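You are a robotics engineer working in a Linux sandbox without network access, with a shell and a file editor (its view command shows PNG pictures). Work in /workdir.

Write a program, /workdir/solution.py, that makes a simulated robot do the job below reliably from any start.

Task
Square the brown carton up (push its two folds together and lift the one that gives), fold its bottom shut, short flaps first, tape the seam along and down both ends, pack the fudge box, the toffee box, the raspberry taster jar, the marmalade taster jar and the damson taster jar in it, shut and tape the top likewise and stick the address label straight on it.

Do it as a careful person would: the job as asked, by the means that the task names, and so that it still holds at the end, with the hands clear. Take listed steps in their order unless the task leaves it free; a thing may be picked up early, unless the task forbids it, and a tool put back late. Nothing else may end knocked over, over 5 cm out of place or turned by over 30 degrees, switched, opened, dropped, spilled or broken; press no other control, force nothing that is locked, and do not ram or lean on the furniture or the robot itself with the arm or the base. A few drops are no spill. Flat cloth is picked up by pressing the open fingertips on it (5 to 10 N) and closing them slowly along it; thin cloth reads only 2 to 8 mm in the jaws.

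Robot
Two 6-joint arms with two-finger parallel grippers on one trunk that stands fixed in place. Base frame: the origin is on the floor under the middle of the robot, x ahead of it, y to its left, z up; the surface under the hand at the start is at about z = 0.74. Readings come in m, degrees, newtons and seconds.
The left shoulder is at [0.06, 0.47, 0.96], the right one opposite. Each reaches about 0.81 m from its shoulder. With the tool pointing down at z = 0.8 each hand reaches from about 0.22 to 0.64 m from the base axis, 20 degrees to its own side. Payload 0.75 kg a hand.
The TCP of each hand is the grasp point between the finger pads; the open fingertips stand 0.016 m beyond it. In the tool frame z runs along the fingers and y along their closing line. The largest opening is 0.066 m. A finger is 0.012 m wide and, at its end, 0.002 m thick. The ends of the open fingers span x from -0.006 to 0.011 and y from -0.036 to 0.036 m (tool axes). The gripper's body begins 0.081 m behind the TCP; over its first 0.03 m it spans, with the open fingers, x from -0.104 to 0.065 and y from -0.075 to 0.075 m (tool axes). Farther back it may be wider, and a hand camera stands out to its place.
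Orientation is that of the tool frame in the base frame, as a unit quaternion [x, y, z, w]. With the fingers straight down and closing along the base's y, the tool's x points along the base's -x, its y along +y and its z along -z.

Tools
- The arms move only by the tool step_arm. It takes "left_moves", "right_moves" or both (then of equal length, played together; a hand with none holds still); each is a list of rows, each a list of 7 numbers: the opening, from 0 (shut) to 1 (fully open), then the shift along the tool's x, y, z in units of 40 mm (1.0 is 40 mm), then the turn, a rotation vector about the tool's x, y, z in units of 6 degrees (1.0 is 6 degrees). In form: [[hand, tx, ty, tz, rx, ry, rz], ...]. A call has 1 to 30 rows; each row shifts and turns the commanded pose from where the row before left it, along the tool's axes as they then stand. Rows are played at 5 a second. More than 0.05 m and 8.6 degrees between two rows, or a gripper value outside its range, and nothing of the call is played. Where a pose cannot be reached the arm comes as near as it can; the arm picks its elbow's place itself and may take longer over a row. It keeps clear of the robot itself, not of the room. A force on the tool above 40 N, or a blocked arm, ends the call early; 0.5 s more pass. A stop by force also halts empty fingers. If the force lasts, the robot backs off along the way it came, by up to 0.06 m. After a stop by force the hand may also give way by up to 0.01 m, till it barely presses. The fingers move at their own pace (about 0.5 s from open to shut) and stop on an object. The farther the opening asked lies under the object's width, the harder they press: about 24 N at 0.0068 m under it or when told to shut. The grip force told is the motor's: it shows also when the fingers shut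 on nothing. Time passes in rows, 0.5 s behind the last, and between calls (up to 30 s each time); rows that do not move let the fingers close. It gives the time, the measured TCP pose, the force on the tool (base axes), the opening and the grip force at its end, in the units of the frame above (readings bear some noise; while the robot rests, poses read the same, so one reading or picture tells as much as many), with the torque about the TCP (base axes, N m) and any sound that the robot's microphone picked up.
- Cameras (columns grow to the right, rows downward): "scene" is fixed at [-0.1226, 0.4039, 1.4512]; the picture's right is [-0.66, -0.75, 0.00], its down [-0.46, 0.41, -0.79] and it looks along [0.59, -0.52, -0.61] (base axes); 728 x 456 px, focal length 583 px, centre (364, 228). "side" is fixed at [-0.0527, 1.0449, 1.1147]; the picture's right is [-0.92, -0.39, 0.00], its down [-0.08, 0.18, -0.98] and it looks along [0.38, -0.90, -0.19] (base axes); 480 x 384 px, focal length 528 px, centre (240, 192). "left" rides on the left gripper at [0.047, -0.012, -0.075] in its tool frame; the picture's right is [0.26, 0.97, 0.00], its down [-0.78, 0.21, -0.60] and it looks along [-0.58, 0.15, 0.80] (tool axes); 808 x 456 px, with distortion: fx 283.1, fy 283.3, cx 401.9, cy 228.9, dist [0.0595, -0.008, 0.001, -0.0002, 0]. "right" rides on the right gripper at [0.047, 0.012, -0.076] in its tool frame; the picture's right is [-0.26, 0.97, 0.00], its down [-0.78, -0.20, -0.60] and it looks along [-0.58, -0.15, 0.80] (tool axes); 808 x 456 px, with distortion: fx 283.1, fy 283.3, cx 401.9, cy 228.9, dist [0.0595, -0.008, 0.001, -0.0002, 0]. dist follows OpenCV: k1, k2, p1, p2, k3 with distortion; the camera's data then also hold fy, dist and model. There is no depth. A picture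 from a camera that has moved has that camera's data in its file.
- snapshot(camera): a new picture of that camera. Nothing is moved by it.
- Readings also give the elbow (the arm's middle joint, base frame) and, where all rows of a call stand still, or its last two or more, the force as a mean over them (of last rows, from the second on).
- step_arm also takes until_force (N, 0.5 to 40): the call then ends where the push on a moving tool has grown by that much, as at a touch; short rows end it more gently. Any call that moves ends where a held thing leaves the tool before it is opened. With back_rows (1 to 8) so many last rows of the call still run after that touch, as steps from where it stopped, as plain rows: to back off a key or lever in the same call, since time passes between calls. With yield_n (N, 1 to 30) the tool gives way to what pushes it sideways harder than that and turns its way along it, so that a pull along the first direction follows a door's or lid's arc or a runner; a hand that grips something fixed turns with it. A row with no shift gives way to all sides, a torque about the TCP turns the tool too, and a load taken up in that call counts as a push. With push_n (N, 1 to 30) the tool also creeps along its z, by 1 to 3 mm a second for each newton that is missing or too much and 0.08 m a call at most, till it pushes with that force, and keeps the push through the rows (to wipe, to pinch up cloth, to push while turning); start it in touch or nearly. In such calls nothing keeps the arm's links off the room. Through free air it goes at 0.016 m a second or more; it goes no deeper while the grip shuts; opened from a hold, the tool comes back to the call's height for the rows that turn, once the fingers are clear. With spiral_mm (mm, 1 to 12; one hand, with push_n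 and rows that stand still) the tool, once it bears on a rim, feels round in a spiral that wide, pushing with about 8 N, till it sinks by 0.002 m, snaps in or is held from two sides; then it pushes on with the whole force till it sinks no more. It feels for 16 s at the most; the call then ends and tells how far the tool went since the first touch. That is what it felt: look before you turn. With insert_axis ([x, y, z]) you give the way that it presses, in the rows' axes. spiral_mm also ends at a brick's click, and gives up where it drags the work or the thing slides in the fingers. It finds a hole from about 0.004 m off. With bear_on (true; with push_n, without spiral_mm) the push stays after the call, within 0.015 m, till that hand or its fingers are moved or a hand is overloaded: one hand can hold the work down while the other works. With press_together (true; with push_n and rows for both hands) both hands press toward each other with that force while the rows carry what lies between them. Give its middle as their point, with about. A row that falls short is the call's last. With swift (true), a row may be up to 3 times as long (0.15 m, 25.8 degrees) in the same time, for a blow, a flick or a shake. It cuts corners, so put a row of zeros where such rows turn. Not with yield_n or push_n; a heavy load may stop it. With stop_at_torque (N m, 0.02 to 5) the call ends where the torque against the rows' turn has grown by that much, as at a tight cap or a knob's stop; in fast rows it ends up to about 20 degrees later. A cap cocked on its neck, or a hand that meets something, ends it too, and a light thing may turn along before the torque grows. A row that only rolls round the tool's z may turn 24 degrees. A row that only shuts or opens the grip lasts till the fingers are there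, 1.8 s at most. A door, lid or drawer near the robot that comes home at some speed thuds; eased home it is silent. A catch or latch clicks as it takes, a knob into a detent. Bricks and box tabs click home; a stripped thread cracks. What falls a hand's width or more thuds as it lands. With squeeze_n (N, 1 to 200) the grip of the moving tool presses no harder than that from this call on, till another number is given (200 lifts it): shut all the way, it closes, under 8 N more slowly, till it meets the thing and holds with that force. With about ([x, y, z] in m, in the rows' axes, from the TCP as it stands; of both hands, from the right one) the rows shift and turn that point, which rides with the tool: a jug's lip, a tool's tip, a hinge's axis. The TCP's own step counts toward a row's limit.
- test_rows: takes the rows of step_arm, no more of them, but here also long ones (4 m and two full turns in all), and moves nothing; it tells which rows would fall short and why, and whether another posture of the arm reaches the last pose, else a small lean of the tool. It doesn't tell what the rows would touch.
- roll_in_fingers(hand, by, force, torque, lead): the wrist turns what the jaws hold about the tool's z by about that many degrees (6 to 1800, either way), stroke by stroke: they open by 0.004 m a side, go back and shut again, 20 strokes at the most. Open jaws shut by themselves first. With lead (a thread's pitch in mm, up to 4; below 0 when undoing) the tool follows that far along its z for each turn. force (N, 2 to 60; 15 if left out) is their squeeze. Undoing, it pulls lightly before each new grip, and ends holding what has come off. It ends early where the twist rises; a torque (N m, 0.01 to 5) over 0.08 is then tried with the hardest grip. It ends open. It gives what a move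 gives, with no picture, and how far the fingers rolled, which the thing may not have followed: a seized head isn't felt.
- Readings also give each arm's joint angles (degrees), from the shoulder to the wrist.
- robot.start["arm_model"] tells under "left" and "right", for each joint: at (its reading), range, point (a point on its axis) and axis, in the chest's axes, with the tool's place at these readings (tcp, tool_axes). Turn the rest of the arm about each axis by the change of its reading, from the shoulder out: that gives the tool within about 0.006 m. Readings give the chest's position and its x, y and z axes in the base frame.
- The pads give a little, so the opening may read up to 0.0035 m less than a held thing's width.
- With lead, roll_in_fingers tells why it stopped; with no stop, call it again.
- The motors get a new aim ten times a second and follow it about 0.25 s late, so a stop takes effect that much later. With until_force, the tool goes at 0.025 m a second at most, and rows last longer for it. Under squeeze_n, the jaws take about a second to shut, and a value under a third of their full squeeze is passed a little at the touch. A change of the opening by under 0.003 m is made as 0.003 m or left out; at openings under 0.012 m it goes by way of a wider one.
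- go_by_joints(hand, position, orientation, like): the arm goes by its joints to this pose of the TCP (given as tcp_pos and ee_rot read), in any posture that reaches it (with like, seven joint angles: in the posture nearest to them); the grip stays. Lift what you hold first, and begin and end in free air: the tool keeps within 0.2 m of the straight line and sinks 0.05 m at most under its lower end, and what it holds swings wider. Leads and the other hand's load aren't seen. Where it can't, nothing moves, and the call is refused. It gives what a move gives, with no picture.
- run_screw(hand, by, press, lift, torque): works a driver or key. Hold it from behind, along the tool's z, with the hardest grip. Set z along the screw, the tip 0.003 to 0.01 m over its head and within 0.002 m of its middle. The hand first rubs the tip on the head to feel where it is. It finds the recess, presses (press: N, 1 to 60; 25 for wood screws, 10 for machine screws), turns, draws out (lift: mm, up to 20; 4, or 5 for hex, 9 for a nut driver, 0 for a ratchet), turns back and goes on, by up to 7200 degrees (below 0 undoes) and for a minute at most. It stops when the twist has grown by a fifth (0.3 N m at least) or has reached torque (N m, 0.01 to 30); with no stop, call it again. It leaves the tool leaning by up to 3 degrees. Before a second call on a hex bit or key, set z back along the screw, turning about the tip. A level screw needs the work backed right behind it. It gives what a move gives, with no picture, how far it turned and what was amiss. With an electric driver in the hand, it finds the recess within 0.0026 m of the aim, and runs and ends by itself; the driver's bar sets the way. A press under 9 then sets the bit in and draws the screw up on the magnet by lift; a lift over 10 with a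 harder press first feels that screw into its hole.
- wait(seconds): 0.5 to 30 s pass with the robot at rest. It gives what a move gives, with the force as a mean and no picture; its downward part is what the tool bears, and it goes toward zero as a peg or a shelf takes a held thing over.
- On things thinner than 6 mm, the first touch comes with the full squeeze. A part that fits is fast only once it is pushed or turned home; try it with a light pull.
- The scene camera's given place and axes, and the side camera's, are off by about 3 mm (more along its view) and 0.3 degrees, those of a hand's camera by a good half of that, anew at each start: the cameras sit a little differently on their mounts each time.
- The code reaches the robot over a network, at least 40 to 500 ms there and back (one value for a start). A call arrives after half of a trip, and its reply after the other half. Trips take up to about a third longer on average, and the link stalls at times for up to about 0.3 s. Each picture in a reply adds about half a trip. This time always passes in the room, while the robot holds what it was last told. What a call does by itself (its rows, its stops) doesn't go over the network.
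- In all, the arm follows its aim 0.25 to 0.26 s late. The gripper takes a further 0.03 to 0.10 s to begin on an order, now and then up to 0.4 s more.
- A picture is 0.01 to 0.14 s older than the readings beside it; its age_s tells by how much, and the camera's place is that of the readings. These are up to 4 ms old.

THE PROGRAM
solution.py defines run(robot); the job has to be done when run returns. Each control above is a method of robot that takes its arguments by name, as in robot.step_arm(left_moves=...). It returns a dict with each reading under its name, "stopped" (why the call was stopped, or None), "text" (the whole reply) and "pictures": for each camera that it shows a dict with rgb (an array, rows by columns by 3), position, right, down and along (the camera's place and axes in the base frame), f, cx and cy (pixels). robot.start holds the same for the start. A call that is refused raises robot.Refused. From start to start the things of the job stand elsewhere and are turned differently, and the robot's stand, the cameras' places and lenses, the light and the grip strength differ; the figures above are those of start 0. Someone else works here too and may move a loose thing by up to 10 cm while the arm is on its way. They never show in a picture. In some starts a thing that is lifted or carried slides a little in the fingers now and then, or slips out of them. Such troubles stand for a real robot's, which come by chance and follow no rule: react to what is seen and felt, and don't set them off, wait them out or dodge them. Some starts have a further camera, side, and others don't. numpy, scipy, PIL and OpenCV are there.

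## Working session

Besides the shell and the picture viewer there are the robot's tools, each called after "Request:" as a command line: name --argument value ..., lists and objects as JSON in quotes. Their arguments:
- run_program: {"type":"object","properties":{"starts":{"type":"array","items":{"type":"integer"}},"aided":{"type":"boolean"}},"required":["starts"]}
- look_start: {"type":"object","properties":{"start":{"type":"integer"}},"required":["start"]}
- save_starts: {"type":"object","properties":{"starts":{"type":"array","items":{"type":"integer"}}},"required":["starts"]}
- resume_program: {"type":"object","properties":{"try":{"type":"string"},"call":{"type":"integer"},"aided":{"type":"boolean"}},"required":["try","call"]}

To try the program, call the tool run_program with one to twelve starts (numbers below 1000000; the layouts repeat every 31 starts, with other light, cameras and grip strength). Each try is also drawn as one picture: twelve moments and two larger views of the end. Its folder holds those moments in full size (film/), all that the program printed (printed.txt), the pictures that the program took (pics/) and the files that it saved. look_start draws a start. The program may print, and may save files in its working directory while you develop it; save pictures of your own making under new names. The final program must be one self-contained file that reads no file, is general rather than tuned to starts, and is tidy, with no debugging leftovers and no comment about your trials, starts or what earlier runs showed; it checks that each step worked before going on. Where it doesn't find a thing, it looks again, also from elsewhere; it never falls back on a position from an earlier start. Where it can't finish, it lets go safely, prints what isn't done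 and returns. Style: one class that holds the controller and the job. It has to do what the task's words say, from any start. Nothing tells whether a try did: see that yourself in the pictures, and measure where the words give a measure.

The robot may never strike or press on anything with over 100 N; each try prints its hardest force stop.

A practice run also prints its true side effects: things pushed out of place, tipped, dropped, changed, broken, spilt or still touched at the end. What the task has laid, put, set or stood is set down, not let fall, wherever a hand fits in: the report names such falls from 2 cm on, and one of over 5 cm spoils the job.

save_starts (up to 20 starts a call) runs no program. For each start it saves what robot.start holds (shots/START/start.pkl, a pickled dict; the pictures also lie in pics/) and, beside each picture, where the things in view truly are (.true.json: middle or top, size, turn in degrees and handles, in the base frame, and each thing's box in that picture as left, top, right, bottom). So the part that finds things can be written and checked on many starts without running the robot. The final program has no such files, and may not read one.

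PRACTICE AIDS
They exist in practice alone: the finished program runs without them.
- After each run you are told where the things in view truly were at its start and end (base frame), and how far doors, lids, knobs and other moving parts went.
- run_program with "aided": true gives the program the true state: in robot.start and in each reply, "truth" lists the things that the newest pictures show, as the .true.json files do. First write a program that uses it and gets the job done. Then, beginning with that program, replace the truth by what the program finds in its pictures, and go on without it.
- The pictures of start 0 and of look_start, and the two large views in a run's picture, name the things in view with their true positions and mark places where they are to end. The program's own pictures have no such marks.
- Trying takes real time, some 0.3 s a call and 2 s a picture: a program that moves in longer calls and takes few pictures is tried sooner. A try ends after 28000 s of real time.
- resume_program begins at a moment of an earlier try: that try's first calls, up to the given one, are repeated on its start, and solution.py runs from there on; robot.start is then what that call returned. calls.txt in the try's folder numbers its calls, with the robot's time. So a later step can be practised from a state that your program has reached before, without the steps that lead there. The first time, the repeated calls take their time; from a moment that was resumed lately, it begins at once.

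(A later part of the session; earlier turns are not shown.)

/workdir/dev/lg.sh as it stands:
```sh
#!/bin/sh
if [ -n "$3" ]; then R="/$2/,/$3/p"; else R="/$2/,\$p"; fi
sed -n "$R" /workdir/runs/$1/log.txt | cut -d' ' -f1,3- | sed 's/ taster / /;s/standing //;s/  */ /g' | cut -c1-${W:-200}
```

Request:
run_program --starts '[24,6,12,20]' --aided true

```text
start 24: the program ran to its end; ended at 622 s after 500 calls; force stops 0; side effects: fudge box was dropped, not set down; fudge box was let fall 6 cm into its place; picture: runs/071_start24/film.png
truly, at the start (base frame, m): brown carton middle [0.429, -0.097, 0.742], turned -80.0 degrees; fudge box middle [0.605, 0.041, 0.754], turned 86.0 degrees; brown carton inside top [0.385, -0.104, 0.818], turned -80.0 degrees; toffee box middle [0.625, -0.209, 0.757], turned -74.0 degrees; raspberry taster jar middle [0.295, 0.045, 0.761], turned 66.0 degrees; marmalade taster jar middle [0.401, 0.105, 0.761], turned -61.0 degrees; damson taster jar middle [0.416, 0.194, 0.761], turned -57.0 degrees; address label middle [0.596, 0.174, 0.815], turned -88.0 degrees; brown carton left bottom flap middle [0.34, -0.082, 0.748], turned to 0.0 degrees (shut 90.0, open 0.0); brown carton front bottom flap middle [0.342, -0.112, 0.742], turned to 0.0 degrees (shut 90.0, open 0.0); brown carton back bottom flap middle [0.368, -0.26, 0.751], turned to 0.0 degrees (shut 90.0, open 0.0); brown carton left wall middle [0.424, -0.067, 0.748], turned to 2.0 degrees (shut 90.0, open 0.0); brown carton right bottom flap middle [0.377, -0.289, 0.744], turned to -0.0 degrees (shut 90.0, open 0.0); brown carton back wall middle [0.455, -0.244, 0.751], turned to 178.0 degrees (shut 90.0, open 0.0); brown carton right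 wall middle [0.46, -0.274, 0.744], turned to 2.0 degrees (shut 90.0, open 0.0); brown carton left top flap middle [0.507, -0.052, 0.748], turned to 0.0 degrees (shut 90.0, open 0.0)
truly, at the end (base frame, m): brown carton middle [0.37, 0.0, 0.742], turned -89.0 degrees; fudge box middle [0.503, 0.272, 0.761], turned 101.0 degrees; brown carton inside top [0.325, -0.001, 0.818], turned -89.0 degrees; toffee box middle [0.576, -0.208, 0.757], turned -70.0 degrees; raspberry taster jar middle [0.293, 0.401, 0.761], turned 65.0 degrees; marmalade taster jar middle [0.355, 0.459, 0.761], turned -57.0 degrees; damson taster jar middle [0.414, 0.4, 0.761], turned -58.0 degrees; address label middle [0.596, 0.174, 0.815], turned -88.0 degrees; teal t-shirt middle [0.609, 0.361, 0.775], its own corners (two of the hem, then the upper outer ends) [[0.633, 0.301, 0.741], [0.586, 0.352, 0.741], [0.62, 0.467, 0.741], [0.648, 0.386, 0.741]], the middle of its top edge [0.63, 0.377, 0.817], 17% lying open; label feeder middle [0.622, 0.174, 0.777], turned -88.0 degrees; brown carton left top flap middle [0.454, 0.032, 0.748], turned to 0.0 degrees (shut 90.0, open 0.0); brown carton left wall middle [0.369, 0.03, 0.748], turned to 2.0 degrees (shut 90.0, open 0.0); brown carton front top flap middle [0.459, 0.001, 0.742], turned to 0.0 degrees (shut 90.0, open 0.0); brown carton left bottom flap middle [0.284, 0.028, 0.748], turned to 0.0 degrees (shut 90.0, open 0.0); brown carton front bottom flap middle [0.281, -0.002, 0.742], turned to 0.1 degrees (shut 90.0, open 0.0); brown carton back top flap middle [0.462, -0.148, 0.751], turned to 0.0 degrees (shut 90.0, open 0.0)
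truly, parts that move: brown carton left bottom flap turns from 90 (shut) to 0 (open) degrees: 0 at the start, 0 to 0 on the way, 0 at the end; brown carton front bottom flap turns from 90 (shut) to 0 (open) degrees: 0 at the start, 0 to 0.1 on the way, 0.1 at the end; brown carton back bottom flap turns from 90 (shut) to 0 (open) degrees: 0 at the start, 0 to 0 on the way, 0 at the end; brown carton left wall turns from 90 (shut) to 0 (open) degrees: 2 at the start, 2 to 2 on the way, 2 at the end; brown carton right bottom flap turns from 90 (shut) to 0 (open) degrees: -0 at the start, -0 to -0 on the way, 0 at the end; brown carton back wall turns from 90 (shut) to 0 (open) degrees: 178 at the start, 178 to 178 on the way, 178 at the end; brown carton right wall turns from 90 (shut) to 0 (open) degrees: 2 at the start, 2 to 2 on the way, 2 at the end; brown carton left top flap turns from 90 (shut) to 0 (open) degrees: 0 at the start, 0 to 0 on the way, 0 at the end
the fudge box is not in the fingers; trying again
the fudge box is not in the fingers; trying again
the fudge box is not in the fingers; trying again
the fudge box is not in the fingers; trying again
the fudge box is not in the fingers; trying again
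the fudge box is not in the fingers; trying again
the fudge box is not in the fingers; trying again
the fudge box is not in the fingers; trying again
the fudge box is not in the fingers; trying again
the fudge box is not in the fingers; trying again
stopped in row 5 (left hand): the held thing left the tool; the commanded pose is now the measured one; trying again
the fudge box is not in the fingers; trying again
the fudge box is not in the fingers; trying again
the fudge box is not in the fingers; trying again
the right hand cannot reach [ 0.332 -0.402  1.287]; trying again
failed 1 set Mishap('the right hand cannot reach [ 0.332 -0.402  1.287]')

start 6: the program ran to its end; ended at 1740 s after 975 calls; force stops 0; side effects: jam carton left bottom is still touched; jam carton back bottom is still touched; jam carton front bottom is still touched; picture: runs/071_start6/film.png
truly, at the start (base frame, m): brown carton middle [0.37, -0.18, 0.742], turned -74.0 degrees; fudge box middle [0.633, -0.19, 0.754], turned -104.0 degrees; brown carton inside top [0.327, -0.193, 0.818], turned -74.0 degrees; toffee box middle [0.603, -0.333, 0.757], turned 76.0 degrees; raspberry taster jar middle [0.302, 0.016, 0.761], turned -47.0 degrees; marmalade taster jar middle [0.463, 0.094, 0.761], turned -13.0 degrees; damson taster jar middle [0.452, 0.02, 0.761], turned 124.0 degrees; address label middle [0.575, 0.012, 0.815], turned -122.0 degrees; brown carton back wall middle [0.412, -0.324, 0.751], turned to 178.0 degrees (shut 90.0, open 0.0); brown carton back top flap middle [0.498, -0.299, 0.751], turned to 0.0 degrees (shut 90.0, open 0.0); brown carton back bottom flap middle [0.327, -0.349, 0.751], turned to 0.0 degrees (shut 90.0, open 0.0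); red tape gun middle [0.437, -0.499, 0.769], turned 13.0 degrees; brown carton left wall middle [0.362, -0.151, 0.748], turned to 2.0 degrees (shut 90.0, open 0.0); brown carton front top flap middle [0.455, -0.155, 0.742], turned to 0.0 degrees (shut 90.0, open 0.0); brown carton front bottom flap middle [0.285, -0.205, 0.742], turned to 0.0 degrees (shut 90.0, open 0.0); brown carton left top flap middle [0.443, -0.127, 0.748], turned to 0.0 degrees (shut 90.0, open 0.0)
truly, at the end (base frame, m): brown carton middle [0.346, -0.124, 0.866], turned 0.0 degrees; fudge box middle [0.583, -0.223, 0.754], turned -105.0 degrees; brown carton inside top [0.345, -0.048, 0.911], turned 0.0 degrees; toffee box middle [0.603, -0.333, 0.757], turned 76.0 degrees; raspberry taster jar middle [0.309, 0.397, 0.761], turned -47.0 degrees; marmalade taster jar middle [0.469, 0.395, 0.761], turned -13.0 degrees; damson taster jar middle [0.544, 0.133, 0.761], turned 122.0 degrees; address label middle [0.575, 0.012, 0.815], turned -122.0 degrees; brown carton left bottom flap middle [0.279, -0.049, 0.907], turned to 99.2 degrees (shut 90.0, open 0.0); brown carton front bottom flap middle [0.346, -0.111, 0.953], turned to 20.4 degrees (shut 90.0, open 0.0); brown carton left wall middle [0.242, -0.048, 0.866], turned to 87.5 degrees (shut 90.0, open 0.0); red tape gun middle [0.394, -0.493, 0.769], turned 8.0 degrees; brown carton back bottom flap middle [0.351, 0.029, 0.955], turned to 0.7 degrees (shut 90.0, open 0.0); brown carton back wall middle [0.351, 0.029, 0.866], turned to 92.5 degrees (shut 90.0, open 0.0); brown carton right bottom flap middle [0.418, -0.046, 0.923], turned to 75.7 degrees (shut 90.0, open 0.0); brown carton left top flap middle [0.242, -0.048, 0.781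], turned to 0.0 degrees (shut 90.0, open 0.0)
truly, parts that move: brown carton back wall turns from 90 (shut) to 0 (open) degrees: 178 at the start, 45 to 178 on the way, 92.5 at the end; brown carton back top flap turns from 90 (shut) to 0 (open) degrees: 0 at the start, 0 to 1.2 on the way, 1 at the end; brown carton back bottom flap turns from 90 (shut) to 0 (open) degrees: 0 at the start, -0.2 to 0.8 on the way, 0.7 at the end; brown carton left wall turns from 90 (shut) to 0 (open) degrees: 2 at the start, 2 to 135 on the way, 87.5 at the end; brown carton front top flap turns from 90 (shut) to 0 (open) degrees: 0 at the start, -0.5 to 0.9 on the way, -0.1 at the end; brown carton front bottom flap turns from 90 (shut) to 0 (open) degrees: 0 at the start, -0.7 to 46.2 on the way, 20.4 at the end; brown carton left top flap turns from 90 (shut) to 0 (open) degrees: 0 at the start, 0 to 0 on the way, 0 at the end; brown carton left bottom flap turns from 90 (shut) to 0 (open) degrees: 0 at the start, 0 to 138.7 on the way, 99.2 at the end
the tape does not stick; trying again
the tape does not stick; trying again
the tape does not stick; trying again
the tape does not stick; trying again
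failed 5 gun down Mishap('the tape does not stick')

start 12: the program ran to its end; ended at 1547 s after 1039 calls; force stops 0; side effects: jam carton left bottom is still touched; jam carton back bottom is still touched; jam carton front bottom is still touched; picture: runs/071_start12/film.png
truly, at the start (base frame, m): brown carton middle [0.397, -0.005, 0.742], turned -110.0 degrees; fudge box middle [0.601, 0.08, 0.754], turned 148.0 degrees; brown carton inside top [0.355, 0.01, 0.818], turned -110.0 degrees; toffee box middle [0.627, -0.117, 0.757], turned -12.0 degrees; raspberry taster jar middle [0.353, 0.182, 0.761], turned -82.0 degrees; marmalade taster jar middle [0.439, 0.186, 0.761], turned -58.0 degrees; damson taster jar middle [0.461, 0.32, 0.761], turned -158.0 degrees; address label middle [0.614, 0.208, 0.815], turned -90.0 degrees; brown carton back wall middle [0.346, -0.146, 0.751], turned to 178.0 degrees (shut 90.0, open 0.0); brown carton back bottom flap middle [0.262, -0.116, 0.751], turned to 0.0 degrees (shut 90.0, open 0.0); brown carton left wall middle [0.407, 0.023, 0.748], turned to 2.0 degrees (shut 90.0, open 0.0); brown carton front bottom flap middle [0.313, 0.025, 0.742], turned to 0.0 degrees (shut 90.0, open 0.0); brown carton right bottom flap middle [0.256, -0.146, 0.744], turned to -0.0 degrees (shut 90.0, open 0.0); brown carton back top flap middle [0.429, -0.176, 0.751], turned to 0.0 degrees (shut 90.0, open 0.0); brown carton left bottom flap middle [0.327, 0.052, 0.748], turned to 0.0 degrees (shut 90.0, open 0.0); brown carton front top flap middle [0.48, -0.035, 0.742], turned to 0.0 degrees (shut 90.0, open 0.0)
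truly, at the end (base frame, m): brown carton middle [0.357, -0.125, 0.866], turned 0.0 degrees; fudge box middle [0.478, 0.564, 0.754], turned 46.0 degrees; brown carton inside top [0.357, -0.048, 0.911], turned 0.0 degrees; toffee box middle [0.596, -0.199, 0.757], turned 0.0 degrees; raspberry taster jar middle [0.352, 0.461, 0.761], turned -82.0 degrees; marmalade taster jar middle [0.554, 0.319, 0.761], turned -58.0 degrees; damson taster jar middle [0.454, 0.457, 0.761], turned -159.0 degrees; address label middle [0.614, 0.208, 0.815], turned -90.0 degrees; brown carton left bottom flap middle [0.291, -0.05, 0.907], turned to 99.6 degrees (shut 90.0, open 0.0); brown carton front bottom flap middle [0.357, -0.112, 0.953], turned to 19.4 degrees (shut 90.0, open 0.0); brown carton left wall middle [0.253, -0.049, 0.866], turned to 87.4 degrees (shut 90.0, open 0.0); red tape gun middle [0.463, -0.324, 0.769], turned 13.0 degrees; brown carton back bottom flap middle [0.363, 0.029, 0.955], turned to 0.5 degrees (shut 90.0, open 0.0); brown carton back wall middle [0.363, 0.029, 0.866], turned to 92.6 degrees (shut 90.0, open 0.0); brown carton right bottom flap middle [0.43, -0.046, 0.923], turned to 74.9 degrees (shut 90.0, open 0.0); brown carton left top flap middle [0.253, -0.049, 0.781], turned to 0.0 degrees (shut 90.0, open 0.0)
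truly, parts that move: brown carton back wall turns from 90 (shut) to 0 (open) degrees: 178 at the start, 45 to 178 on the way, 92.6 at the end; brown carton back bottom flap turns from 90 (shut) to 0 (open) degrees: 0 at the start, -1.2 to 0.7 on the way, 0.5 at the end; brown carton left wall turns from 90 (shut) to 0 (open) degrees: 2 at the start, 2 to 135 on the way, 87.4 at the end; brown carton front bottom flap turns from 90 (shut) to 0 (open) degrees: 0 at the start, -1.3 to 46.4 on the way, 19.4 at the end; brown carton right bottom flap turns from 90 (shut) to 0 (open) degrees: -0 at the start, -0 to 131.6 on the way, 74.9 at the end; brown carton back top flap turns from 90 (shut) to 0 (open) degrees: 0 at the start, 0 to 1.5 on the way, 1.5 at the end; brown carton left bottom flap turns from 90 (shut) to 0 (open) degrees: 0 at the start, 0 to 137.2 on the way, 99.6 at the end; brown carton front top flap turns from 90 (shut) to 0 (open) degrees: 0 at the start, -0.6 to 1.1 on the way, 0.1 at the end
the tape does not stick; trying again
the tape does not stick; trying again
the tape does not stick; trying again
the tape does not stick; trying again
failed 5 gun down Mishap('the tape does not stick')

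start 20: the program ran to its end; ended at 1997 s after 1046 calls; force stops 0; side effects: jam carton left bottom is still touched; jam carton back bottom is still touched; jam carton front bottom is still touched; picture: runs/071_start20/film.png
truly, at the start (base frame, m): brown carton middle [0.47, 0.085, 0.742], turned -90.0 degrees; fudge box middle [0.64, 0.092, 0.754], turned -79.0 degrees; brown carton inside top [0.425, 0.085, 0.818], turned -90.0 degrees; toffee box middle [0.645, -0.145, 0.757], turned 40.0 degrees; raspberry taster jar middle [0.322, 0.265, 0.761], turned -81.0 degrees; marmalade taster jar middle [0.455, 0.303, 0.761], turned 38.0 degrees; damson taster jar middle [0.586, 0.25, 0.761], turned -91.0 degrees; address label middle [0.68, 0.22, 0.815], turned -90.0 degrees; brown carton back bottom flap middle [0.381, -0.065, 0.751], turned to 0.0 degrees (shut 90.0, open 0.0); brown carton front bottom flap middle [0.381, 0.085, 0.742], turned to 0.0 degrees (shut 90.0, open 0.0); brown carton back wall middle [0.47, -0.065, 0.751], turned to 178.0 degrees (shut 90.0, open 0.0); brown carton left bottom flap middle [0.385, 0.115, 0.748], turned to 0.0 degrees (shut 90.0, open 0.0); brown carton left wall middle [0.47, 0.115, 0.748], turned to 2.0 degrees (shut 90.0, open 0.0); brown carton back top flap middle [0.559, -0.065, 0.751], turned to 0.0 degrees (shut 90.0, open 0.0); brown carton front top flap middle [0.559, 0.085, 0.742], turned to 0.0 degrees (shut 90.0, open 0.0); brown carton left top flap middle [0.555, 0.115, 0.748], turned to 0.0 degrees (shut 90.0, open 0.0)
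truly, at the end (base frame, m): brown carton middle [0.359, -0.126, 0.866], turned -2.0 degrees; fudge box middle [0.576, 0.332, 0.754], turned -1.0 degrees; brown carton inside top [0.361, -0.049, 0.911], turned -2.0 degrees; toffee box middle [0.385, 0.595, 0.757], turned -1.0 degrees; raspberry taster jar middle [0.318, 0.476, 0.761], turned -80.0 degrees; marmalade taster jar middle [0.462, 0.473, 0.761], turned 37.0 degrees; damson taster jar middle [0.586, 0.25, 0.761], turned -91.0 degrees; address label middle [0.68, 0.22, 0.815], turned -90.0 degrees; brown carton left bottom flap middle [0.295, -0.048, 0.907], turned to 99.4 degrees (shut 90.0, open 0.0); brown carton front bottom flap middle [0.359, -0.113, 0.953], turned to 19.9 degrees (shut 90.0, open 0.0); brown carton left wall middle [0.258, -0.045, 0.866], turned to 87.4 degrees (shut 90.0, open 0.0); brown carton back bottom flap middle [0.371, 0.027, 0.955], turned to 0.2 degrees (shut 90.0, open 0.0); red tape gun middle [0.422, -0.285, 0.769], turned 9.0 degrees; brown carton back wall middle [0.371, 0.027, 0.866], turned to 92.6 degrees (shut 90.0, open 0.0); brown carton right bottom flap middle [0.434, -0.05, 0.923], turned to 75.4 degrees (shut 90.0, open 0.0); brown carton left top flap middle [0.258, -0.045, 0.781], turned to 0.0 degrees (shut 90.0, open 0.0)
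truly, parts that move: brown carton back bottom flap turns from 90 (shut) to 0 (open) degrees: 0 at the start, -1.5 to 0.6 on the way, 0.2 at the end; brown carton front bottom flap turns from 90 (shut) to 0 (open) degrees: 0 at the start, -1.4 to 46.8 on the way, 19.9 at the end; brown carton back wall turns from 90 (shut) to 0 (open) degrees: 178 at the start, 45 to 178 on the way, 92.6 at the end; brown carton left bottom flap turns from 90 (shut) to 0 (open) degrees: 0 at the start, 0 to 133.9 on the way, 99.4 at the end; brown carton left wall turns from 90 (shut) to 0 (open) degrees: 2 at the start, 2 to 135 on the way, 87.4 at the end; brown carton back top flap turns from 90 (shut) to 0 (open) degrees: 0 at the start, -0.4 to 1 on the way, 0.7 at the end; brown carton front top flap turns from 90 (shut) to 0 (open) degrees: 0 at the start, 0 to 0.5 on the way, 0.3 at the end; brown carton left top flap turns from 90 (shut) to 0 (open) degrees: 0 at the start, 0 to 0 on the way, 0 at the end
the tape does not stick; trying again
the tape does not stick; trying again
the tape does not stick; trying again
the tape does not stick; trying again
failed 5 gun down Mishap('the tape does not stick')
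```

```bash
cd /workdir && python3 dev/dg.py 071 | cut -c1-2500
```

```text
071_start12 [0@0] [1@37] c dam 4 [46,32] [45,46] c ras 4 [35,18] [35,46] c mar 4 [43,18] [55,32] c tof 4 [62,-12] [59,-20] d fud 3 [60,8] [60,7] d fud 3 [60,7] [58,7] c fud 4 [58,7] [47,56] [2@203] [3@225] tube 82 80.4 [1,4] [4@240] shift [5@305] seat(5,0,q0.32) seat(11,-0,q0.32) 0/3 seat(11,1,q0.32) 0/3 seat(11,0,q0.33) 0/3 seat(11,0,q0.33) WARN recover gun down the tape does not stick seat(11,0,q0.33) seat(11,-1,q0.31) 0/3 seat(11,-0,q0.31) 0/3 seat(12,0,q0.31) 0/3 seat(11,0,q0.33) WARN recover gun down the tape does not stick seat(4,2,q0.3) 0/3 seat(4,2,q0.29) 0/3 0/3 WARN recover gun down the tape does not stick tape:mv2,0 e6,0,1.4 seat(4,0,q0.29) seat(8,1,q0.29) 0/3 seat(7,1,q0.31) 0/3 seat(7,1,q0.3) 0/3 seat(9,1,q0.31) WARN recover gun down the tape does not stick 0/3 0/3 0/3 WARN failed 5 gun down the tape does not stick @ [tape, attempt, tape_on, tape_stretch] 1546s 

071_start20 [0@0] [1@37] c ras 4 [32,27] [31,48] c mar 4 [45,31] [45,48] WARN find carton flat moved[96,5] q[0.14 0.83 0.85] err[101,2] 3.0 WARN find carton flat moved[113,0] q[0.13 0.94 0.91] err[99,-4] 1.7 toff:mv1,0 e7,2,0.2 WARN find toffee bo moved[1,1] q[0.5 0.76 0.81] err[8,2] 0.2 c tof 3 [64,-14] [37,-6] c tof 4 [37,-6] [37,60] d fud 3 [64,10] [58,11] c fud 4 [58,11] [57,34] [2@191] WARN find carton flat moved[100,2] q[0.14 0.96 0.89] err[100,2] 1.9 WARN find carton flat moved[112,2] q[0.1 0.96 0.91] err[105,1] 3.4 [3@221] tube 86 86.5 [3,-3] [4@235] shift cart:mv2,0 e7,-3,0.6 [5@301] WARN find tape gun moved[2,-1] q[0.36 0.77 1.01] err[13,-1] 1.4 WARN find tape gun moved[14,0] q[0.33 0.68 0.81] err[14,0] 1.7 seat(-3,-13,q0.35) seat(8,-15,q0.25) 0/3 seat(8,-15,q0.27) 0/3 seat(8,-14,q0.29) 0/3 seat(2,-17,q0.3) WARN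 find tape gun moved[0,1] q[0.38 0.78 0.99] err[13,-1] 0.9 WARN recover gun down the tape does not stick WARN find tape gun moved[13,0] q[0.37 0.78 0.96] err[13,0] 1.2 WARN find tape gun moved[14,-1] q[0.36 0.67 0.79] err[14,-1] 0.9 seat(8,-13,q0.35) seat(10,-11,q0.22) 0/3 seat(8,-13,q0.27) 0/3 seat(7,-13,q0.28) 0/3 seat(1,-17,q0.3) WARN find tape gun moved[-1,1] q[0.34 0.84 0.98] err[13,-1] 1.4 WARN recover gun down the tape does not stick WARN find tape gun moved[14,-1] q[0.35 0.85 0.92] err[14,-1] 1.2 WARN find tape gun moved[13,-1] q[0.32 0.77 0.75] err[13,-1] 1.4 seat(3,-16,q0.31) seat(8,-13,q0.27) 0/3 seat(8,-11,q0.28) 0/3 seat(8,-13,q0.28) 0/3 seat(2,-16,q0.3) WARN find tape gun moved[0,2] q[0.33 0.9 0.92] err[13,-2] 1.4 WARN recover gun down the tape does not stick WARN find tape gun moved[14,-2] q[0.34 0.9 0.87] err[14,-2] 1.4 WARN find tape gun moved[14,-2] q[0.29 0.84 0.63] err[14,-2] 1.4 seat(1,-15,q0.32) seat(10,-12,q0.28) 0/3 seat(9,-12,q0.3) 0/3 seat(9,-11,q0.29) 0/3 seat(3,-15,q0.31) WARN find tape gun moved[1,2] q[0.35 0.99 0.86] err[14,-2] 1.7 WARN recover gun down the tape does not stick WARN find tape gun moved[13,-2] q[0.34 0.99 0.81] err[13,-2] 1.7 WARN find tape gun moved[13,-2] q[0.31 0.98 0.65] err[13,-2] 1.7 seat(1,-17,q0.3) seat(9,-12,q0.25) 0/3 seat(8,-14,q0.26) 0/3 seat(8,-13,q0.26) 0/3 seat(-5,-7,q0.25) WARN find tape gun moved[10,5] q[0.33 0.99 0.87] err[14,-2] 0.9 WARN failed 5 gun down the tape does not stick @ [tape, attempt, tape_on, tape_stretch] 1992s 

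071_start24 [0@0] [1@37] c dam 4 [41,19] [41,40] c ras 4 [29,5] [29,40] c mar 4 [40,10] [35,46] WARN find carton flat moved[77,1] q[0.12 0.99 0.82] err[77,0] 0.1 d tof 4 [62,-21] [57,-21] fudg:mv54,122 e0,0,-0.7 d fud 2 [60,4] [60,4] fudg:mv54,121 e1,0,-1.0 d fud 2 [60,4] [60,4] WARN find fudge box moved[32,99] q[0.36 0.88 0.41] err[6,11] 2.9 d fud 2 [60,4] [58,3] WARN find fudge box moved[4,-8] q[0.2 0.48 0.84] err[4,-8] -6.6 WARN find fudge box moved[8,-16] q[0.21 0.48 0.75] err[5,-8] -6.2 d fud 3 [58,3] [47,21] WARN find fudge box moved[12,-19] q[0.28 0.5 0.62] err[12,-19] -0.1 WARN find fudge box moved[14,-20] q[0.32 0.5 0.6 ] err[14,-20] 0.6 WARN recover set the fudge box is not in the fingers WARN find fudge box moved[10,-12] q[0.3 0.5 0.64] err[12,-17] -0.1 WARN find fudge box moved[9,-6] q[0.29 0.5 0.62] err[9,-6] -1.1 WARN recover set the fudge box is not in the fingers WARN find fudge box moved[9,-8] q[0.32 0.5 0.87] err[12,-16] -0.1 WARN find fudge box moved[13,-22] q[0.23 0.5 0.75] err[13,-22] 0.9 WARN recover set the fudge box is not in the fingers WARN find fudge box moved[8,-4] q[0.24 0.49 0.99] err[10,-12] 0.9 WARN find fudge box moved[11,-15] q[0.21 0.46 0.87] err[11,-15] 0.1 WARN recover set the fudge box is not in the fingers WARN find fudge box moved[8,-4] q[0.22 0.42 0.95] err[9,-8] 0.7 fudg:mv6,5 e6,5,-0.4 WARN recover set the fudge box is not in the fingers fudg:mv8,3 e7,2,0.0 fudg:mv-1,-1 e6,0,0.2 WARN recover set the fudge box is not in the fingers WARN find fudge box moved[-5,15] q[0.18 0.56 0.85] err[-4,12] 48.5 fudg:mv8,0 e8,0,-0.3 WARN recover set the fudge box is not in the fingers fudg:mv9,3 e7,1,-0.5 fudg:mv0,0 e7,1,1.6 WARN recover set the fudge box is not in the fingers WARN find fudge box moved[8,-4] q[0.2 0.47 1.5 ] err[9,-8] -1.5 WARN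 find fudge box moved[4,16] q[0.34 0.52 0.94] err[4,16] -0.6 WARN recover set the fudge box is not in the fingers WARN find fudge box moved[8,-6] q[0.17 0.47 1.33] err[10,-12] 0.8 WARN find fudge box moved[3,17] q[0.33 0.51 0.91] err[3,17] -0.3 WARN recover set the fudge box is not in the fingers WARN recover set (left hand): the held thing left the tool fudg:mv5,6 e6,1,-0.4 fudg:mv0,-2 e6,0,-0.4 WARN recover set the fudge box is not in the fingers fudg:mv7,6 e8,1,0.0 fudg:mv-2,-1 e6,0,-0.6 WARN recover set the fudge box is not in the fingers fudg:mv6,2 e8,1,1.0 fudg:mv-1,-1 e6,0,-0.1 WARN recover set the fudge box is not in the fingers WARN recover set the right hand cannot reach [ 0.332 -

071_start6 [0@0] [1@37] c ras 4 [31,2] [31,40] c mar 4 [47,10] [47,40] c dam 4 [46,2] [55,14] d fud 4 [64,-19] [59,-22] [2@153] [3@174] tube 84 83.9 [0,-2] [4@188] shift [5@253] WARN find tape gun moved[0,0] q[0.43 0.98 1.09] err[10,-1] 1.4 WARN find tape gun moved[9,-2] q[0.43 0.97 0.86] err[9,-2] 1.4 seat(3,-11,q0.31) seat(11,-9,q0.3) 0/3 seat(11,-9,q0.29) 0/3 seat(11,-9,q0.29) 0/3 seat(0,-18,q0.29) WARN find tape gun moved[2,-1] q[0.42 0.99 1.01] err[12,-1] 1.5 WARN recover gun down the tape does not stick WARN find tape gun moved[11,-1] q[0.43 0.98 1.03] err[11,-1] 1.9 WARN find tape gun moved[11,-1] q[0.42 0.98 0.96] err[11,-1] 1.7 seat(9,-10,q0.35) seat(11,-11,q0.29) 0/3 seat(10,-11,q0.29) 0/3 seat(11,-10,q0.29) 0/3 seat(9,-10,q0.35) WARN find tape gun moved[5,0] q[0.42 0.98 1.13] err[11,-2] 1.0 WARN recover gun down the tape does not stick WARN find tape gun moved[11,-2] q[0.42 0.98 1.02] err[11,-2] 0.9 WARN find tape gun moved[10,-2] q[0.42 0.97 0.95] err[10,-2] 0.9 seat(3,-12,q0.3) seat(10,-10,q0.29) 0/3 seat(12,-13,q0.27) 0/3 seat(11,-13,q0.26) 0/3 seat(-0,-14,q0.29) WARN find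 tape gun moved[3,-2] q[0.41 0.98 1.13] err[10,-2] 1.2 WARN recover gun down the tape does not stick WARN find tape gun moved[11,-2] q[0.43 0.98 1. ] err[11,-2] 1.2 WARN find tape gun moved[10,-2] q[0.42 0.98 0.95] err[10,-2] 1.2 seat(3,-13,q0.3) seat(11,-10,q0.27) 0/3 seat(10,-10,q0.29) 0/3 seat(11,-13,q0.27) 0/3 seat(2,-15,q0.29) WARN find tape gun moved[0,-1] q[0.42 0.98 1.11] err[10,-2] 1.9 WARN recover gun down the tape does not stick WARN find tape gun moved[11,-2] q[0.43 0.99 1.01] err[11,-2] 1.9 WARN find tape gun moved[10,-2] q[0.43 0.97 0.86] err[10,-2] 1.9 seat(1,-14,q0.29) seat(11,-11,q0.29) 0/3 seat(11,-11,q0.3) 0/3 seat(11,-11,q0.29) 0/3 seat(2,-16,q0.3) WARN find tape gun moved[0,1] q[0.43 0.98 1.12] err[10,-2] 1.0 WARN failed 5 gun down the tape does not stick @ [tape, attempt, tape_on, tape_stretch] 1736s 
```

```bash
cd /workdir && cat src/f_shut.py src/g_tape.py
```

```text
    # ---------------------------------------------------------------- folding the flaps shut

    def shut_short_flaps(self):
        """Both are bent well past level; then the right hand's open fingers hold the two down."""
        def both(angle, force=0.0):
            lean = np.interp(angle, [0, 90, 135], [35, 32, 19])
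            return {h: self.push_aim(h, angle, 0.046, 0, self.tool(-5, SIDE[h] * lean, 0), 0.0, force) for h in HANDS}
        self.travel(**{h: shifted(aim, Z * 0.05) for h, aim in both(-25).items()})
        self.sweep(0.1, [both(-25), both(-12)])
        self.settle(*HANDS)
        self.mark('at short flaps')
        self.sweep(0.05, [both(0), *[both(angle, 5) for angle in range(15, 91, 15)]])
        self.mark('short')
        self.sweep(0.05, [both(angle, 5) for angle in (105, 120, 131)], hold=2)
        self.mark('short2')
        self.sweep(0.08, [both(110, 2), both(85), both(60)])
        self.mark('short3')
        R = self.tool(10, -10, 0)
        hold = Aim(self.on_carton(0.007, 0.01, -0.018) - R @ [0.003, 0, TIP], R, 1.0)
        self.move(left=shifted(self.aim['left'], self.way(0.07, 0, 0.03)), right=shifted(hold, Z * 0.05))
        self.settle('right')
        self.move(0.05, right=[hold._replace(push=-Z * 2), hold._replace(push=-Z * 6)])
        self.record_carton(self.rim, self.yaw, left=90, right=90)
        self.mark('handed over')

    def shut_near_flap(self, crease, lean):
        """The left hand breaks the crease with a pinch; the right one takes over and presses the flap down."""
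        aside = self.way(0.06, 0, 0.015)

        def pinch(angle, grip, force=0):
            return self.pinch_aim('near', angle, 0.054, 0.07, self.tool(0, lean, 90), grip, -Z * force)

        def push(angle, force=0):
            return self.push_aim('near', angle, 0.06, -0.012, self.tool(-22, -32, -42), 0.0, force)
        self.travel(left=shifted(pinch(0, 0.8), aside))
        self.move(0.08, left=pinch(0, 0.8))
        self.settle('left')
        self.grip('left', 0)
        self.mark('pinched')
        self.move(0.05, left=[pinch(a, 0, 4) for a in np.linspace(0, crease, 7)[1:]])
        self.mark('creased')
        right = self.aim['right']._replace(push=(0, 0, 0))
        self.move(0.1, right=[shifted(right, Z * 0.02), shifted(right, Z * 0.1), shifted(push(crease - 6), Z * 0.06), push(crease - 12)])
        self.move(0.05, right=push(crease, 5), left=pinch(crease, 0))
        self.mark('taken over')
        self.grip('left', 0.2)
        self.move(0.1, left=shifted(pinch(crease, 0.2), aside))
        self.move(0.05, right=[push(55, 7), push(75, 7), push(90, 16)])
        self.record_carton(self.rim, self.yaw, near=90)
        self.mark('near shut')

    def shut_far_flap(self):
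        """The left hand draws the last flap in and ends astride the seam."""
        def pull(angle, radius, force=0, down=0):
            aim = self.pull_aim('far', angle, radius, 0.06, self.tool(max(0, -angle) * 0.4, 25, -90), force)
            return aim._replace(push=aim.push - Z * down)
        self.travel(left=shifted(pull(-18, 0.056), Z * 0.05))
        self.move(0.08, left=pull(-15, 0.056))
        self.mark('at far')
        self.move(0.05, left=[pull(0, 0.056), pull(15, 0.054, 6, 4), pull(45, 0.05, 7, 3), pull(70, 0.047, 8), pull(90, 0.042, 12)])
        self.move(0.08, left=self.aim['left']._replace(push=-Z * 16),
                  right=shifted(self.aim['right'], self.way(-0.04, -0.04, 0.07), push=(0, 0, 0)))
        self.record_carton(self.rim, self.yaw, far=90)
        self.mark('shut')

    def shut(self):
        self.shut_short_flaps()
        self.shut_near_flap(*((30, 60) if self.packed else (48, 68)))
        self.shut_far_flap()

    # ---------------------------------------------------------------- taping

    def hold_gun(self, twist=0.0):
        self.gun_axes, origin = gun_in_hand(np.r_[twist, self.seat[1:]])
        self.contact['right'], self.load['right'] = origin + self.gun_axes @ ROLLER, origin + GUN @ self.gun_axes.T

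    def see_gun(self):
        """Measures by the hand's own camera how the gun lies in the fingers; tells whether it can be used so."""
        self.check_gun()
        (view,), (p, R) = self.pictures('right'), self.pose('right')
        view = view._replace(position=R.T @ (view.position - p), axes=R.T @ view.axes, clear=np.ones_like(view.clear))
        model, doubt = raised(MODELS['tape gun'], -GUN_MIDDLE), np.array([5, 0, 1, 100, 5]) * 1e-4
        fits = [refine([view], model, gun_in_hand, np.array([0, droop, slide, 0, 0.0]), (16, 8, 3), doubt)
                for droop in (0, 8) for slide in (-8, 0, 8)]
        self.seat, edges = max(fits, key=lambda pair: pair[1])
        self.debug('seat', self.seat.round(1), round(edges, 2))
        self.hold_gun()
        return edges > 0.15 and -6 < self.seat[1] < 14 and self.seat[2] > -20

    def check_gun(self):
        self.check(0.019 < self.width('right') < 0.029, 'the tape gun is not in the fingers')

    def over_gun(self, up, grip):
        """The hand above the gun's place. It tilts as it rises, or its wrist would come straight."""
        home = self.gun_home
        return Aim(home.p + Z * up, turn(np.cross(Z, home.p - shoulder('right')), -up * 130) @ home.R, grip)

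    def gun_grasp(self):
        (place, yaw), tool = self.places['tape gun'], frame([sin(GUN_TILT), 0, -cos(GUN_TILT)], x=X)
        grasps = [Aim(np.r_[place, GUN_MIDDLE] + turn(Z, yaw) @ HANDLE, turn(Z, yaw + askew) @ tool, 0.9) for askew in (0, -3, 3, -6, -9, 6)]
        return max(grasps, key=lambda aim: min(6, leeway(inverse('right', aim.p, aim.R))))

    def take_gun(self):
        for _ in range(4):
            for up in (0.07, 0.035):
                self.gun_home = self.gun_grasp()
                self.travel(right=self.over_gun(up, 1.0))
                if self.locate('tape gun', 'right', from_here=True) > 0.012:
                    break
            else:
                break
        self.gun_home = self.gun_grasp()
        self.travel(right=self.over_gun(0.035, 0.9))
        self.move(0.08, right=self.gun_home)
        self.settle('right')
        self.grip('right', 0)
        self.check_gun()
        self.held['right'], self.gun_width, self.seat = 'tape gun', self.width('right'), np.zeros(5)
        self.hold_gun()
        self.move(0.08, right=self.over_gun(0.08, 0.0))
        self.mark('gun taken')

    def gun_aim(self, along, up, lean):
        """The roller's middle over the seam; a positive lean points the nose along it."""
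        R = turn(Z, self.yaw) @ turn(X, lean) @ np.column_stack([-Z, -Y, -X]) @ self.gun_axes.T
        return Aim(self.on_carton(along, 0, up) - R @ self.contact['right'], R, 0.0)

    def dab(self, stretch, harder):
        """Presses the roller on place after place; rolled under load, the gun would slip.

        It still twists a little, and prises the jaws apart by as much."""
        normal, across = self.way(np.sign(stretch.along), 0, 0) if stretch.along else -Z, self.way(0, 1, 0)
        press, sense, sunk, aside = self.way(stretch.along, 0, -stretch.down) * harder, -1 if stretch.along < 0 else 1, 0.0, 0.0
        for place in stretch.places:
            for _ in range(3):
                aim = shifted(self.gun_aim(*place), normal * sunk + across * aside, push=press / 12)
                self.move(0.05, hold=2, right=[aim, aim, aim._replace(push=press)])
                self.note(place)
                self.check_gun()
                meant = aim.p + aim.R @ self.contact['right'] - across * aside
                self.hold_gun(sense * 6.5 * max(0.0, (self.width('right') - self.gun_width) * 1000 - 0.1) ** 0.72)
                astray = self.point('right', self.contact['right']) - meant
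                sunk, aside = np.clip(sunk + astray @ normal, -0.015, 0.01), np.clip(aside - astray @ across / 2, -0.012, 0.012)
                self.move(right=aim)
                if abs(astray @ normal) < 0.004 and abs(astray[2]) < 0.009:
                    break
        self.move(0.05, right=shifted(self.aim['right'], -normal * 0.008, push=(0, 0, 0)))

    def tape_stretch(self, stretch):
        """Dabs until the tape has been heard to come off the roll as often as it should."""
        self.move(0.05, right=[self.gun_aim(*place) for place in stretch.way])
        for harder in (1, 1.15, 1.3):
            self.check(self.see_gun(), 'the tape gun has slipped in the fingers')
            self.move(0.05, right=self.gun_aim(*stretch.way[-1]))
            self.settle('right')
            self.rips = 0
            self.dab(stretch, harder)
            self.debug('rips', self.rips, 'of', stretch.rips)
            if self.rips >= stretch.rips - (harder > 1.2):
                return
        self.return_gun()
        raise Mishap('the tape does not stick')

    def hold_flaps(self, aim):
        self.held['left'], self.weight = 'flaps', aim
        self.move(0.08, left=aim)

    def step_aside(self):
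        """The left hand leaves the seam, which the tape now holds, and steadies the carton by its far flap."""
        left, beside = self.weight._replace(push=(0, 0, 0)), self.push_aim('far', 90, 0.02, 0.03, self.tool(32, 10, 0), 0.0)
        self.move(left=[left, shifted(left, self.way(0.03, 0, 0.04)), shifted(left, self.way(0.03, 0.08, 0.04)), shifted(beside, Z * 0.04), beside])
        self.hold_flaps(beside._replace(push=-Z * 10))

    def tape_on(self):
        """Tapes the stretches that are left: up the first end, along the top and down the last end."""
        self.hold_flaps(self.weight)
        if self.held['right'] and not self.see_gun():
            self.return_gun()
        if not self.held['right']:
            self.take_gun()
            self.check(self.see_gun(), 'the tape gun has slipped in the fingers')
        along, up, lean = self.untaped[0].way[0]
        self.travel(right=self.gun_aim(along, up + 0.025 * (up > 0), lean))
        while self.untaped:
            if len(self.untaped) == 2 and self.weight.grip:
                self.step_aside()
            self.tape_stretch(self.untaped[0])
            self.mark(f'stretch {len(self.untaped)}')
            self.untaped.pop(0)

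    def return_gun(self):
        """Lays the gun down where it was; its nose touches first, and it turns level in the fingers."""
        self.travel(right=self.over_gun(0.08, 0.0))
        self.see_gun()
        slid = self.gun_home.R @ self.gun_axes @ X * self.seat[2] / 1000 * [1, 1, 0]
        self.move(0.08, right=shifted(self.over_gun(0.04, 0.0), slid))
        self.settle('right')
        self.move(0.03, right=shifted(self.gun_home, slid, grip=0.0), hold=2)
        self.mark('gun down')
        self.let_go('right', 0.8)
        self.move(0.08, right=self.over_gun(0.07, 1.0))
        self.locate('tape gun', 'right', from_here=True)

    def tape(self):
        self.untaped, self.weight = list(STRETCHES), self.aim['left']
        self.attempt(self.tape_on, 5)
        self.move(0.08, right=[self.gun_aim(*place) for place in ((END + 0.02, -0.02, -50), (END + 0.035, 0.04, -15), (0.1, 0.08, 0))])
        self.hold_gun()
        left, self.held['left'] = self.weight._replace(push=(0, 0, 0)), None
        self.move(left=[left, shifted(left, self.way(0, 0.02, 0.06))])
        self.return_gun()
        self.mark('taped')
```

```bash
cd /workdir && ls -la --time-style=full-iso runs/071_start{24,6,12,20}/{first.pkl,log.txt} | awk '{print $7,$9}'; W=190 sh dev/lg.sh 071_start6 "stage 3" "stage 5"; cat src/h_turn.py
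```

```text
14:55:08.395811708 runs/071_start12/first.pkl
15:30:25.417108393 runs/071_start12/log.txt
14:55:08.107811698 runs/071_start20/first.pkl
15:38:26.127773541 runs/071_start20/log.txt
14:55:08.047811696 runs/071_start24/first.pkl
15:08:36.715841252 runs/071_start24/log.txt
14:55:08.255811703 runs/071_start6/first.pkl
15:33:13.853666634 runs/071_start6/log.txt
174 == stage 3 stand_up
179 find carton tube moved[3,6] q[0.27 0. 0.86] err[0,-2] 0.8
179 tube 84 83.9 [0,-2]
183 tube clamped l[375,95,831] b[-3,1,1] r[389,-124,830] b[-7,3,2] | w=90 w=90 c[373,-17,742] y-88 t0 
188 stood l[381,147,862] b[2,2,2] r[384,-150,861] b[-1,1,2] | w=89 w=89 c[291,-2,866] y-90 t90 
188 CK 4
188 == stage 4 shut_bottom
193 find carton moved[3,-2] q[0.22 0. 1.05] err[0,-3] 0.6
202 gripped l[451,15,973] b[-2,-1,1] w2.3 r[298,-17,974] b[-2,0,0] w2.3 | w=88 w=88 c[293,-2,867] y-90 t90 
209 shifted l[399,-29,1019] b[4,3,4] w39.3 r[330,-164,1025] b[-2,0,-1] w39.3 | bt=1 w=88 w=88 c[309,-153,866] y-40 t90 
214 find carton moved[-1,2] q[0.23 0. 0.91] err[2,-2] 0.2
220 at short flaps l[274,-15,958] b[1,0,-1] r[458,-167,959] b[0,-1,-2] | w=88 w=88 c[309,-153,866] y-40 t90 
222 short l[314,-55,912] b[7,2,7] r[414,-133,917] b[-3,4,1] | lb=98 w=88 rb=90 w=88 c[306,-155,866] y-40 t90 
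224 short2 l[307,-47,881] b[8,-1,6] r[423,-141,883] b[-6,7,4] | lb=139 w=88 rb=137 w=88 c[306,-155,866] y-40 t90 
226 short3 l[315,-47,934] b[0,-1,6] r[419,-135,942] b[-1,0,-2] | lb=76 w=88 rb=74 w=88 c[306,-153,866] y-40 t90 
230 handed over l[260,-2,966] b[1,-1,4] r[367,-78,892] b[0,-1,6] | lb=106 w=87 rb=102 w=87 c[308,-154,866] y-40 t90 
238 pinched l[261,-106,967] b[0,-1,1] w2.3 r[368,-80,889] b[-1,1,9] | lb=108 w=88 rb=104 w=88 c[307,-154,867] y-41 t90 
240 creased l[282,-78,953] b[3,1,0] w2.3 r[367,-80,889] b[0,0,10] | bt=1 fb=45 lb=108 w=87 rb=104 w=87 c[306,-153,866] y-41 t90 
243 taken over l[288,-76,953] b[-2,-2,-1] w2.3 r[359,-127,964] b[-6,-1,-2] | fb=46 lb=89 w=87 rb=84 w=87 c[312,-150,867] y-40 t90 
247 near shut l[242,-38,971] b[-3,-1,-3] w13.3 r[366,-131,894] b[1,19,28] | fb=24 lb=88 w=87 rb=78 w=87 c[351,-113,866] y-33 t90 
250 at far l[357,-9,973] b[2,-2,2] r[366,-132,891] b[1,20,31] | fb=24 lb=88 w=87 rb=78 w=87 c[351,-113,866] y-33 t90 
253 shut l[303,-55,916] b[18,-2,5] r[372,-168,994] b[0,0,-1] | fb=20 lb=97 w=87 rb=76 w=87 c[341,-128,866] y1 t90 
253 CK 5
253 == stage 5 tape

    # ---------------------------------------------------------------- turning the carton

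    def square_on(self):
        """Turns the standing carton until its short walls face the hands, and pushes it to where it is turned over."""
        wall, steep = self.rim - Z * 0.06, (56, 50)
        self.travel(**self.clamp_aims(wall + Z * 0.03, self.yaw, 0, steep, 0.04))
        self.move(0.08, **self.clamp_aims(wall, self.yaw, 0, steep, 0.012))
        self.sweep(0.08, [self.clamp_aims(wall, yaw, 0, steep, force=3) for yaw in (self.yaw, *np.linspace(self.yaw, 0, 6))], hold=1)
        wall[1] = self.turning[1]
        self.move(0.08, hold=1, **self.clamp_aims(wall, 0, 0, steep, force=3))
        self.sweep(0.08, [self.clamp_aims(wall, 0, 0, steep), self.clamp_aims(wall + Z * 0.02, 0, 0, steep, 0.04)])
        self.record_carton(wall + Z * 0.06, 0)
        self.mark('square on')

    def turn_over(self):
        """Clamps the taped carton by its short walls, rolls it in the air and sets it down for packing."""
        wall, yaw, high = self.rim - Z * 0.068, self.yaw, 0.905
        aloft, down = np.r_[PACKING + (self.turning - PACKING) / 2, high], np.r_[PACKING, TABLE + 0.071]
        self.travel(**self.clamp_aims(wall + Z * 0.02, yaw, 180, (-8, -8), 0.04))
        self.move(0.08, **self.clamp_aims(wall, yaw, 180, (-8, -8), 0.012))
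        self.settle(*HANDS)
        self.sweep(0.04, [self.clamp_aims(wall, yaw, 180, (-8, -8), force=force) for force in (0, 11)], hold=1)
        self.check_clamp()
        self.mark('clamped')
        self.sweep(0.08, [self.clamp_aims(wall + Z * 0.03, yaw, 180, (-4, -4), force=11), self.clamp_aims(aloft, 0, 180, force=11)])
        self.mark('aloft')
        self.sweep(0.08, [self.clamp_aims(aloft, 0, pitch, force=11) for pitch in (135, 90, 45, 0)])
        self.mark('rolled')
        self.move(0.08, **self.clamp_aims(down + Z * 0.015, 0, 0, (6, 6), force=11))
        self.settle(*HANDS)
        self.move(0.03, hold=1, **self.clamp_aims(down, 0, 0, (8, 8), force=11))
        self.mark('down')
        self.sweep(0.05, [self.clamp_aims(down, 0, 0, (8, 8)), self.clamp_aims(down + Z * 0.02, 0, 0, (15, 15), 0.035)])
        self.record_carton(np.r_[PACKING, UPRIGHT], 0, **dict.fromkeys(FLAPS, 0))
        self.keep_out = []
        self.mark('upright')

    def astride(self, angle, inner, force=0.0):
        """A hand astride each long flap; the pad of its inner finger bends it out, or that of the outer one in."""
        aims = {}
        for h, flap in (('left', 'far'), ('right', 'near')):
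            R, out = self.tool(0, SIDE[h] * 33, -SIDE[h] * 90), turn(Z, self.yaw) @ FLAPS[flap][0]
            on_edge = angle > 0 if inner else angle < 0
            point, normal = self.on_flap(flap, angle, FLAP if on_edge else 0.06, SIDE[h] * 0.018)
            point = point - normal * BOARD * inner + R[:, 2] * (FLAP - 0.06) * on_edge
            side = np.sign(R[:, 1] @ out) * (-1 if inner else 1)
            aims[h] = Aim(point - R @ [0.003, side * 0.6 * SPAN / 2, TIP], R, 0.6, normal * force * (1 if inner else -1))
        return aims

    def flare(self):
        """Folds both long flaps out of the hands' way."""
        self.travel(**{h: shifted(a, Z * 0.05) for h, a in self.astride(13, True).items()})
        self.move(0.08, **self.astride(13, True))
        self.settle(*HANDS)
        self.mark('astride')
        self.sweep(0.05, [self.astride(0, True), *[self.astride(a, True, 5) for a in np.linspace(-15, -45, 3)]])
        self.mark('half')
        self.sweep(0.05, [self.astride(a, True, 5) for a in np.linspace(-60, -85, 3)], hold=3)
        self.mark('out')
        self.sweep(0.08, [self.astride(-65, True), self.astride(-35, True)])
        self.move(**{h: shifted(self.aim[h], Z * 0.05) for h in HANDS})
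        self.record_carton(self.rim, self.yaw, **FLARED)
        self.mark('flared')

    def unflare(self):
        self.travel(**{h: shifted(a, Z * 0.05) for h, a in self.astride(-62, False).items()})
        self.move(0.08, **{h: shifted(a, (a.p - self.rim) * [0.08, 0.08, 0]) for h, a in self.astride(-50, False).items()})
        self.mark('outside')
        self.sweep(0.05, [self.astride(-45, False), *[self.astride(a, False, 4) for a in np.linspace(-30, 24, 5)]], hold=2)
        self.mark('in')
        self.sweep(0.08, [self.astride(15, False), self.long_flaps(0.8)])
        self.move(**{h: shifted(self.aim[h], Z * 0.05) for h in HANDS})
        self.record_carton(self.rim, self.yaw, far=0, near=0)
        self.mark('unflared')

    def long_flaps(self, grip):
        return {h: self.pinch_aim(flap, 0, 0.055, SIDE[h] * 0.018, self.tool(0, SIDE[h] * 33, -SIDE[h] * 90), grip)
                for h, flap in (('left', 'far'), ('right', 'near'))}

    def shift_carton(self):
        """Brings the carton to where the gun reaches its seam."""
        for tolerance in (1, 1, 1.5, 2):
            if np.linalg.norm(self.rim[:2] - TAPING) < 0.01 * tolerance and abs(self.yaw - TAPING_YAW) < 2 * tolerance:
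                return
            self.draw_carton()
            self.locate_carton()
        raise Mishap('the carton does not come to its place')

    def draw_carton(self):
        """Draws it by its long flaps."""
        self.travel(**{h: shifted(aim, Z * 0.05) for h, aim in self.long_flaps(0.8).items()})
        self.settle(*HANDS, within=0.003)
        self.move(0.08, **self.long_flaps(0.8))
        start, first, poses = self.rim, self.yaw, []
        self.settle(*HANDS)
        self.move(hold=3, **self.long_flaps(0.0))
        self.mark('gripped')
        for t in np.linspace(0, 1, 7):
            self.rim, self.yaw = start + np.r_[TAPING - start[:2], 0] * t, first + (TAPING_YAW - first) * t
            poses.append(self.long_flaps(0.0))
        self.sweep(0.08, [{h: shifted(a, Z * 0.003) for h, a in pose.items()} for pose in poses] + poses[-1:])
        self.settle(*HANDS)
        self.move(hold=2, **self.long_flaps(0.6))
        self.move(**{h: shifted(self.aim[h], Z * 0.05) for h in HANDS})
        self.record_carton(self.rim, self.yaw)
        self.mark('shifted')
```

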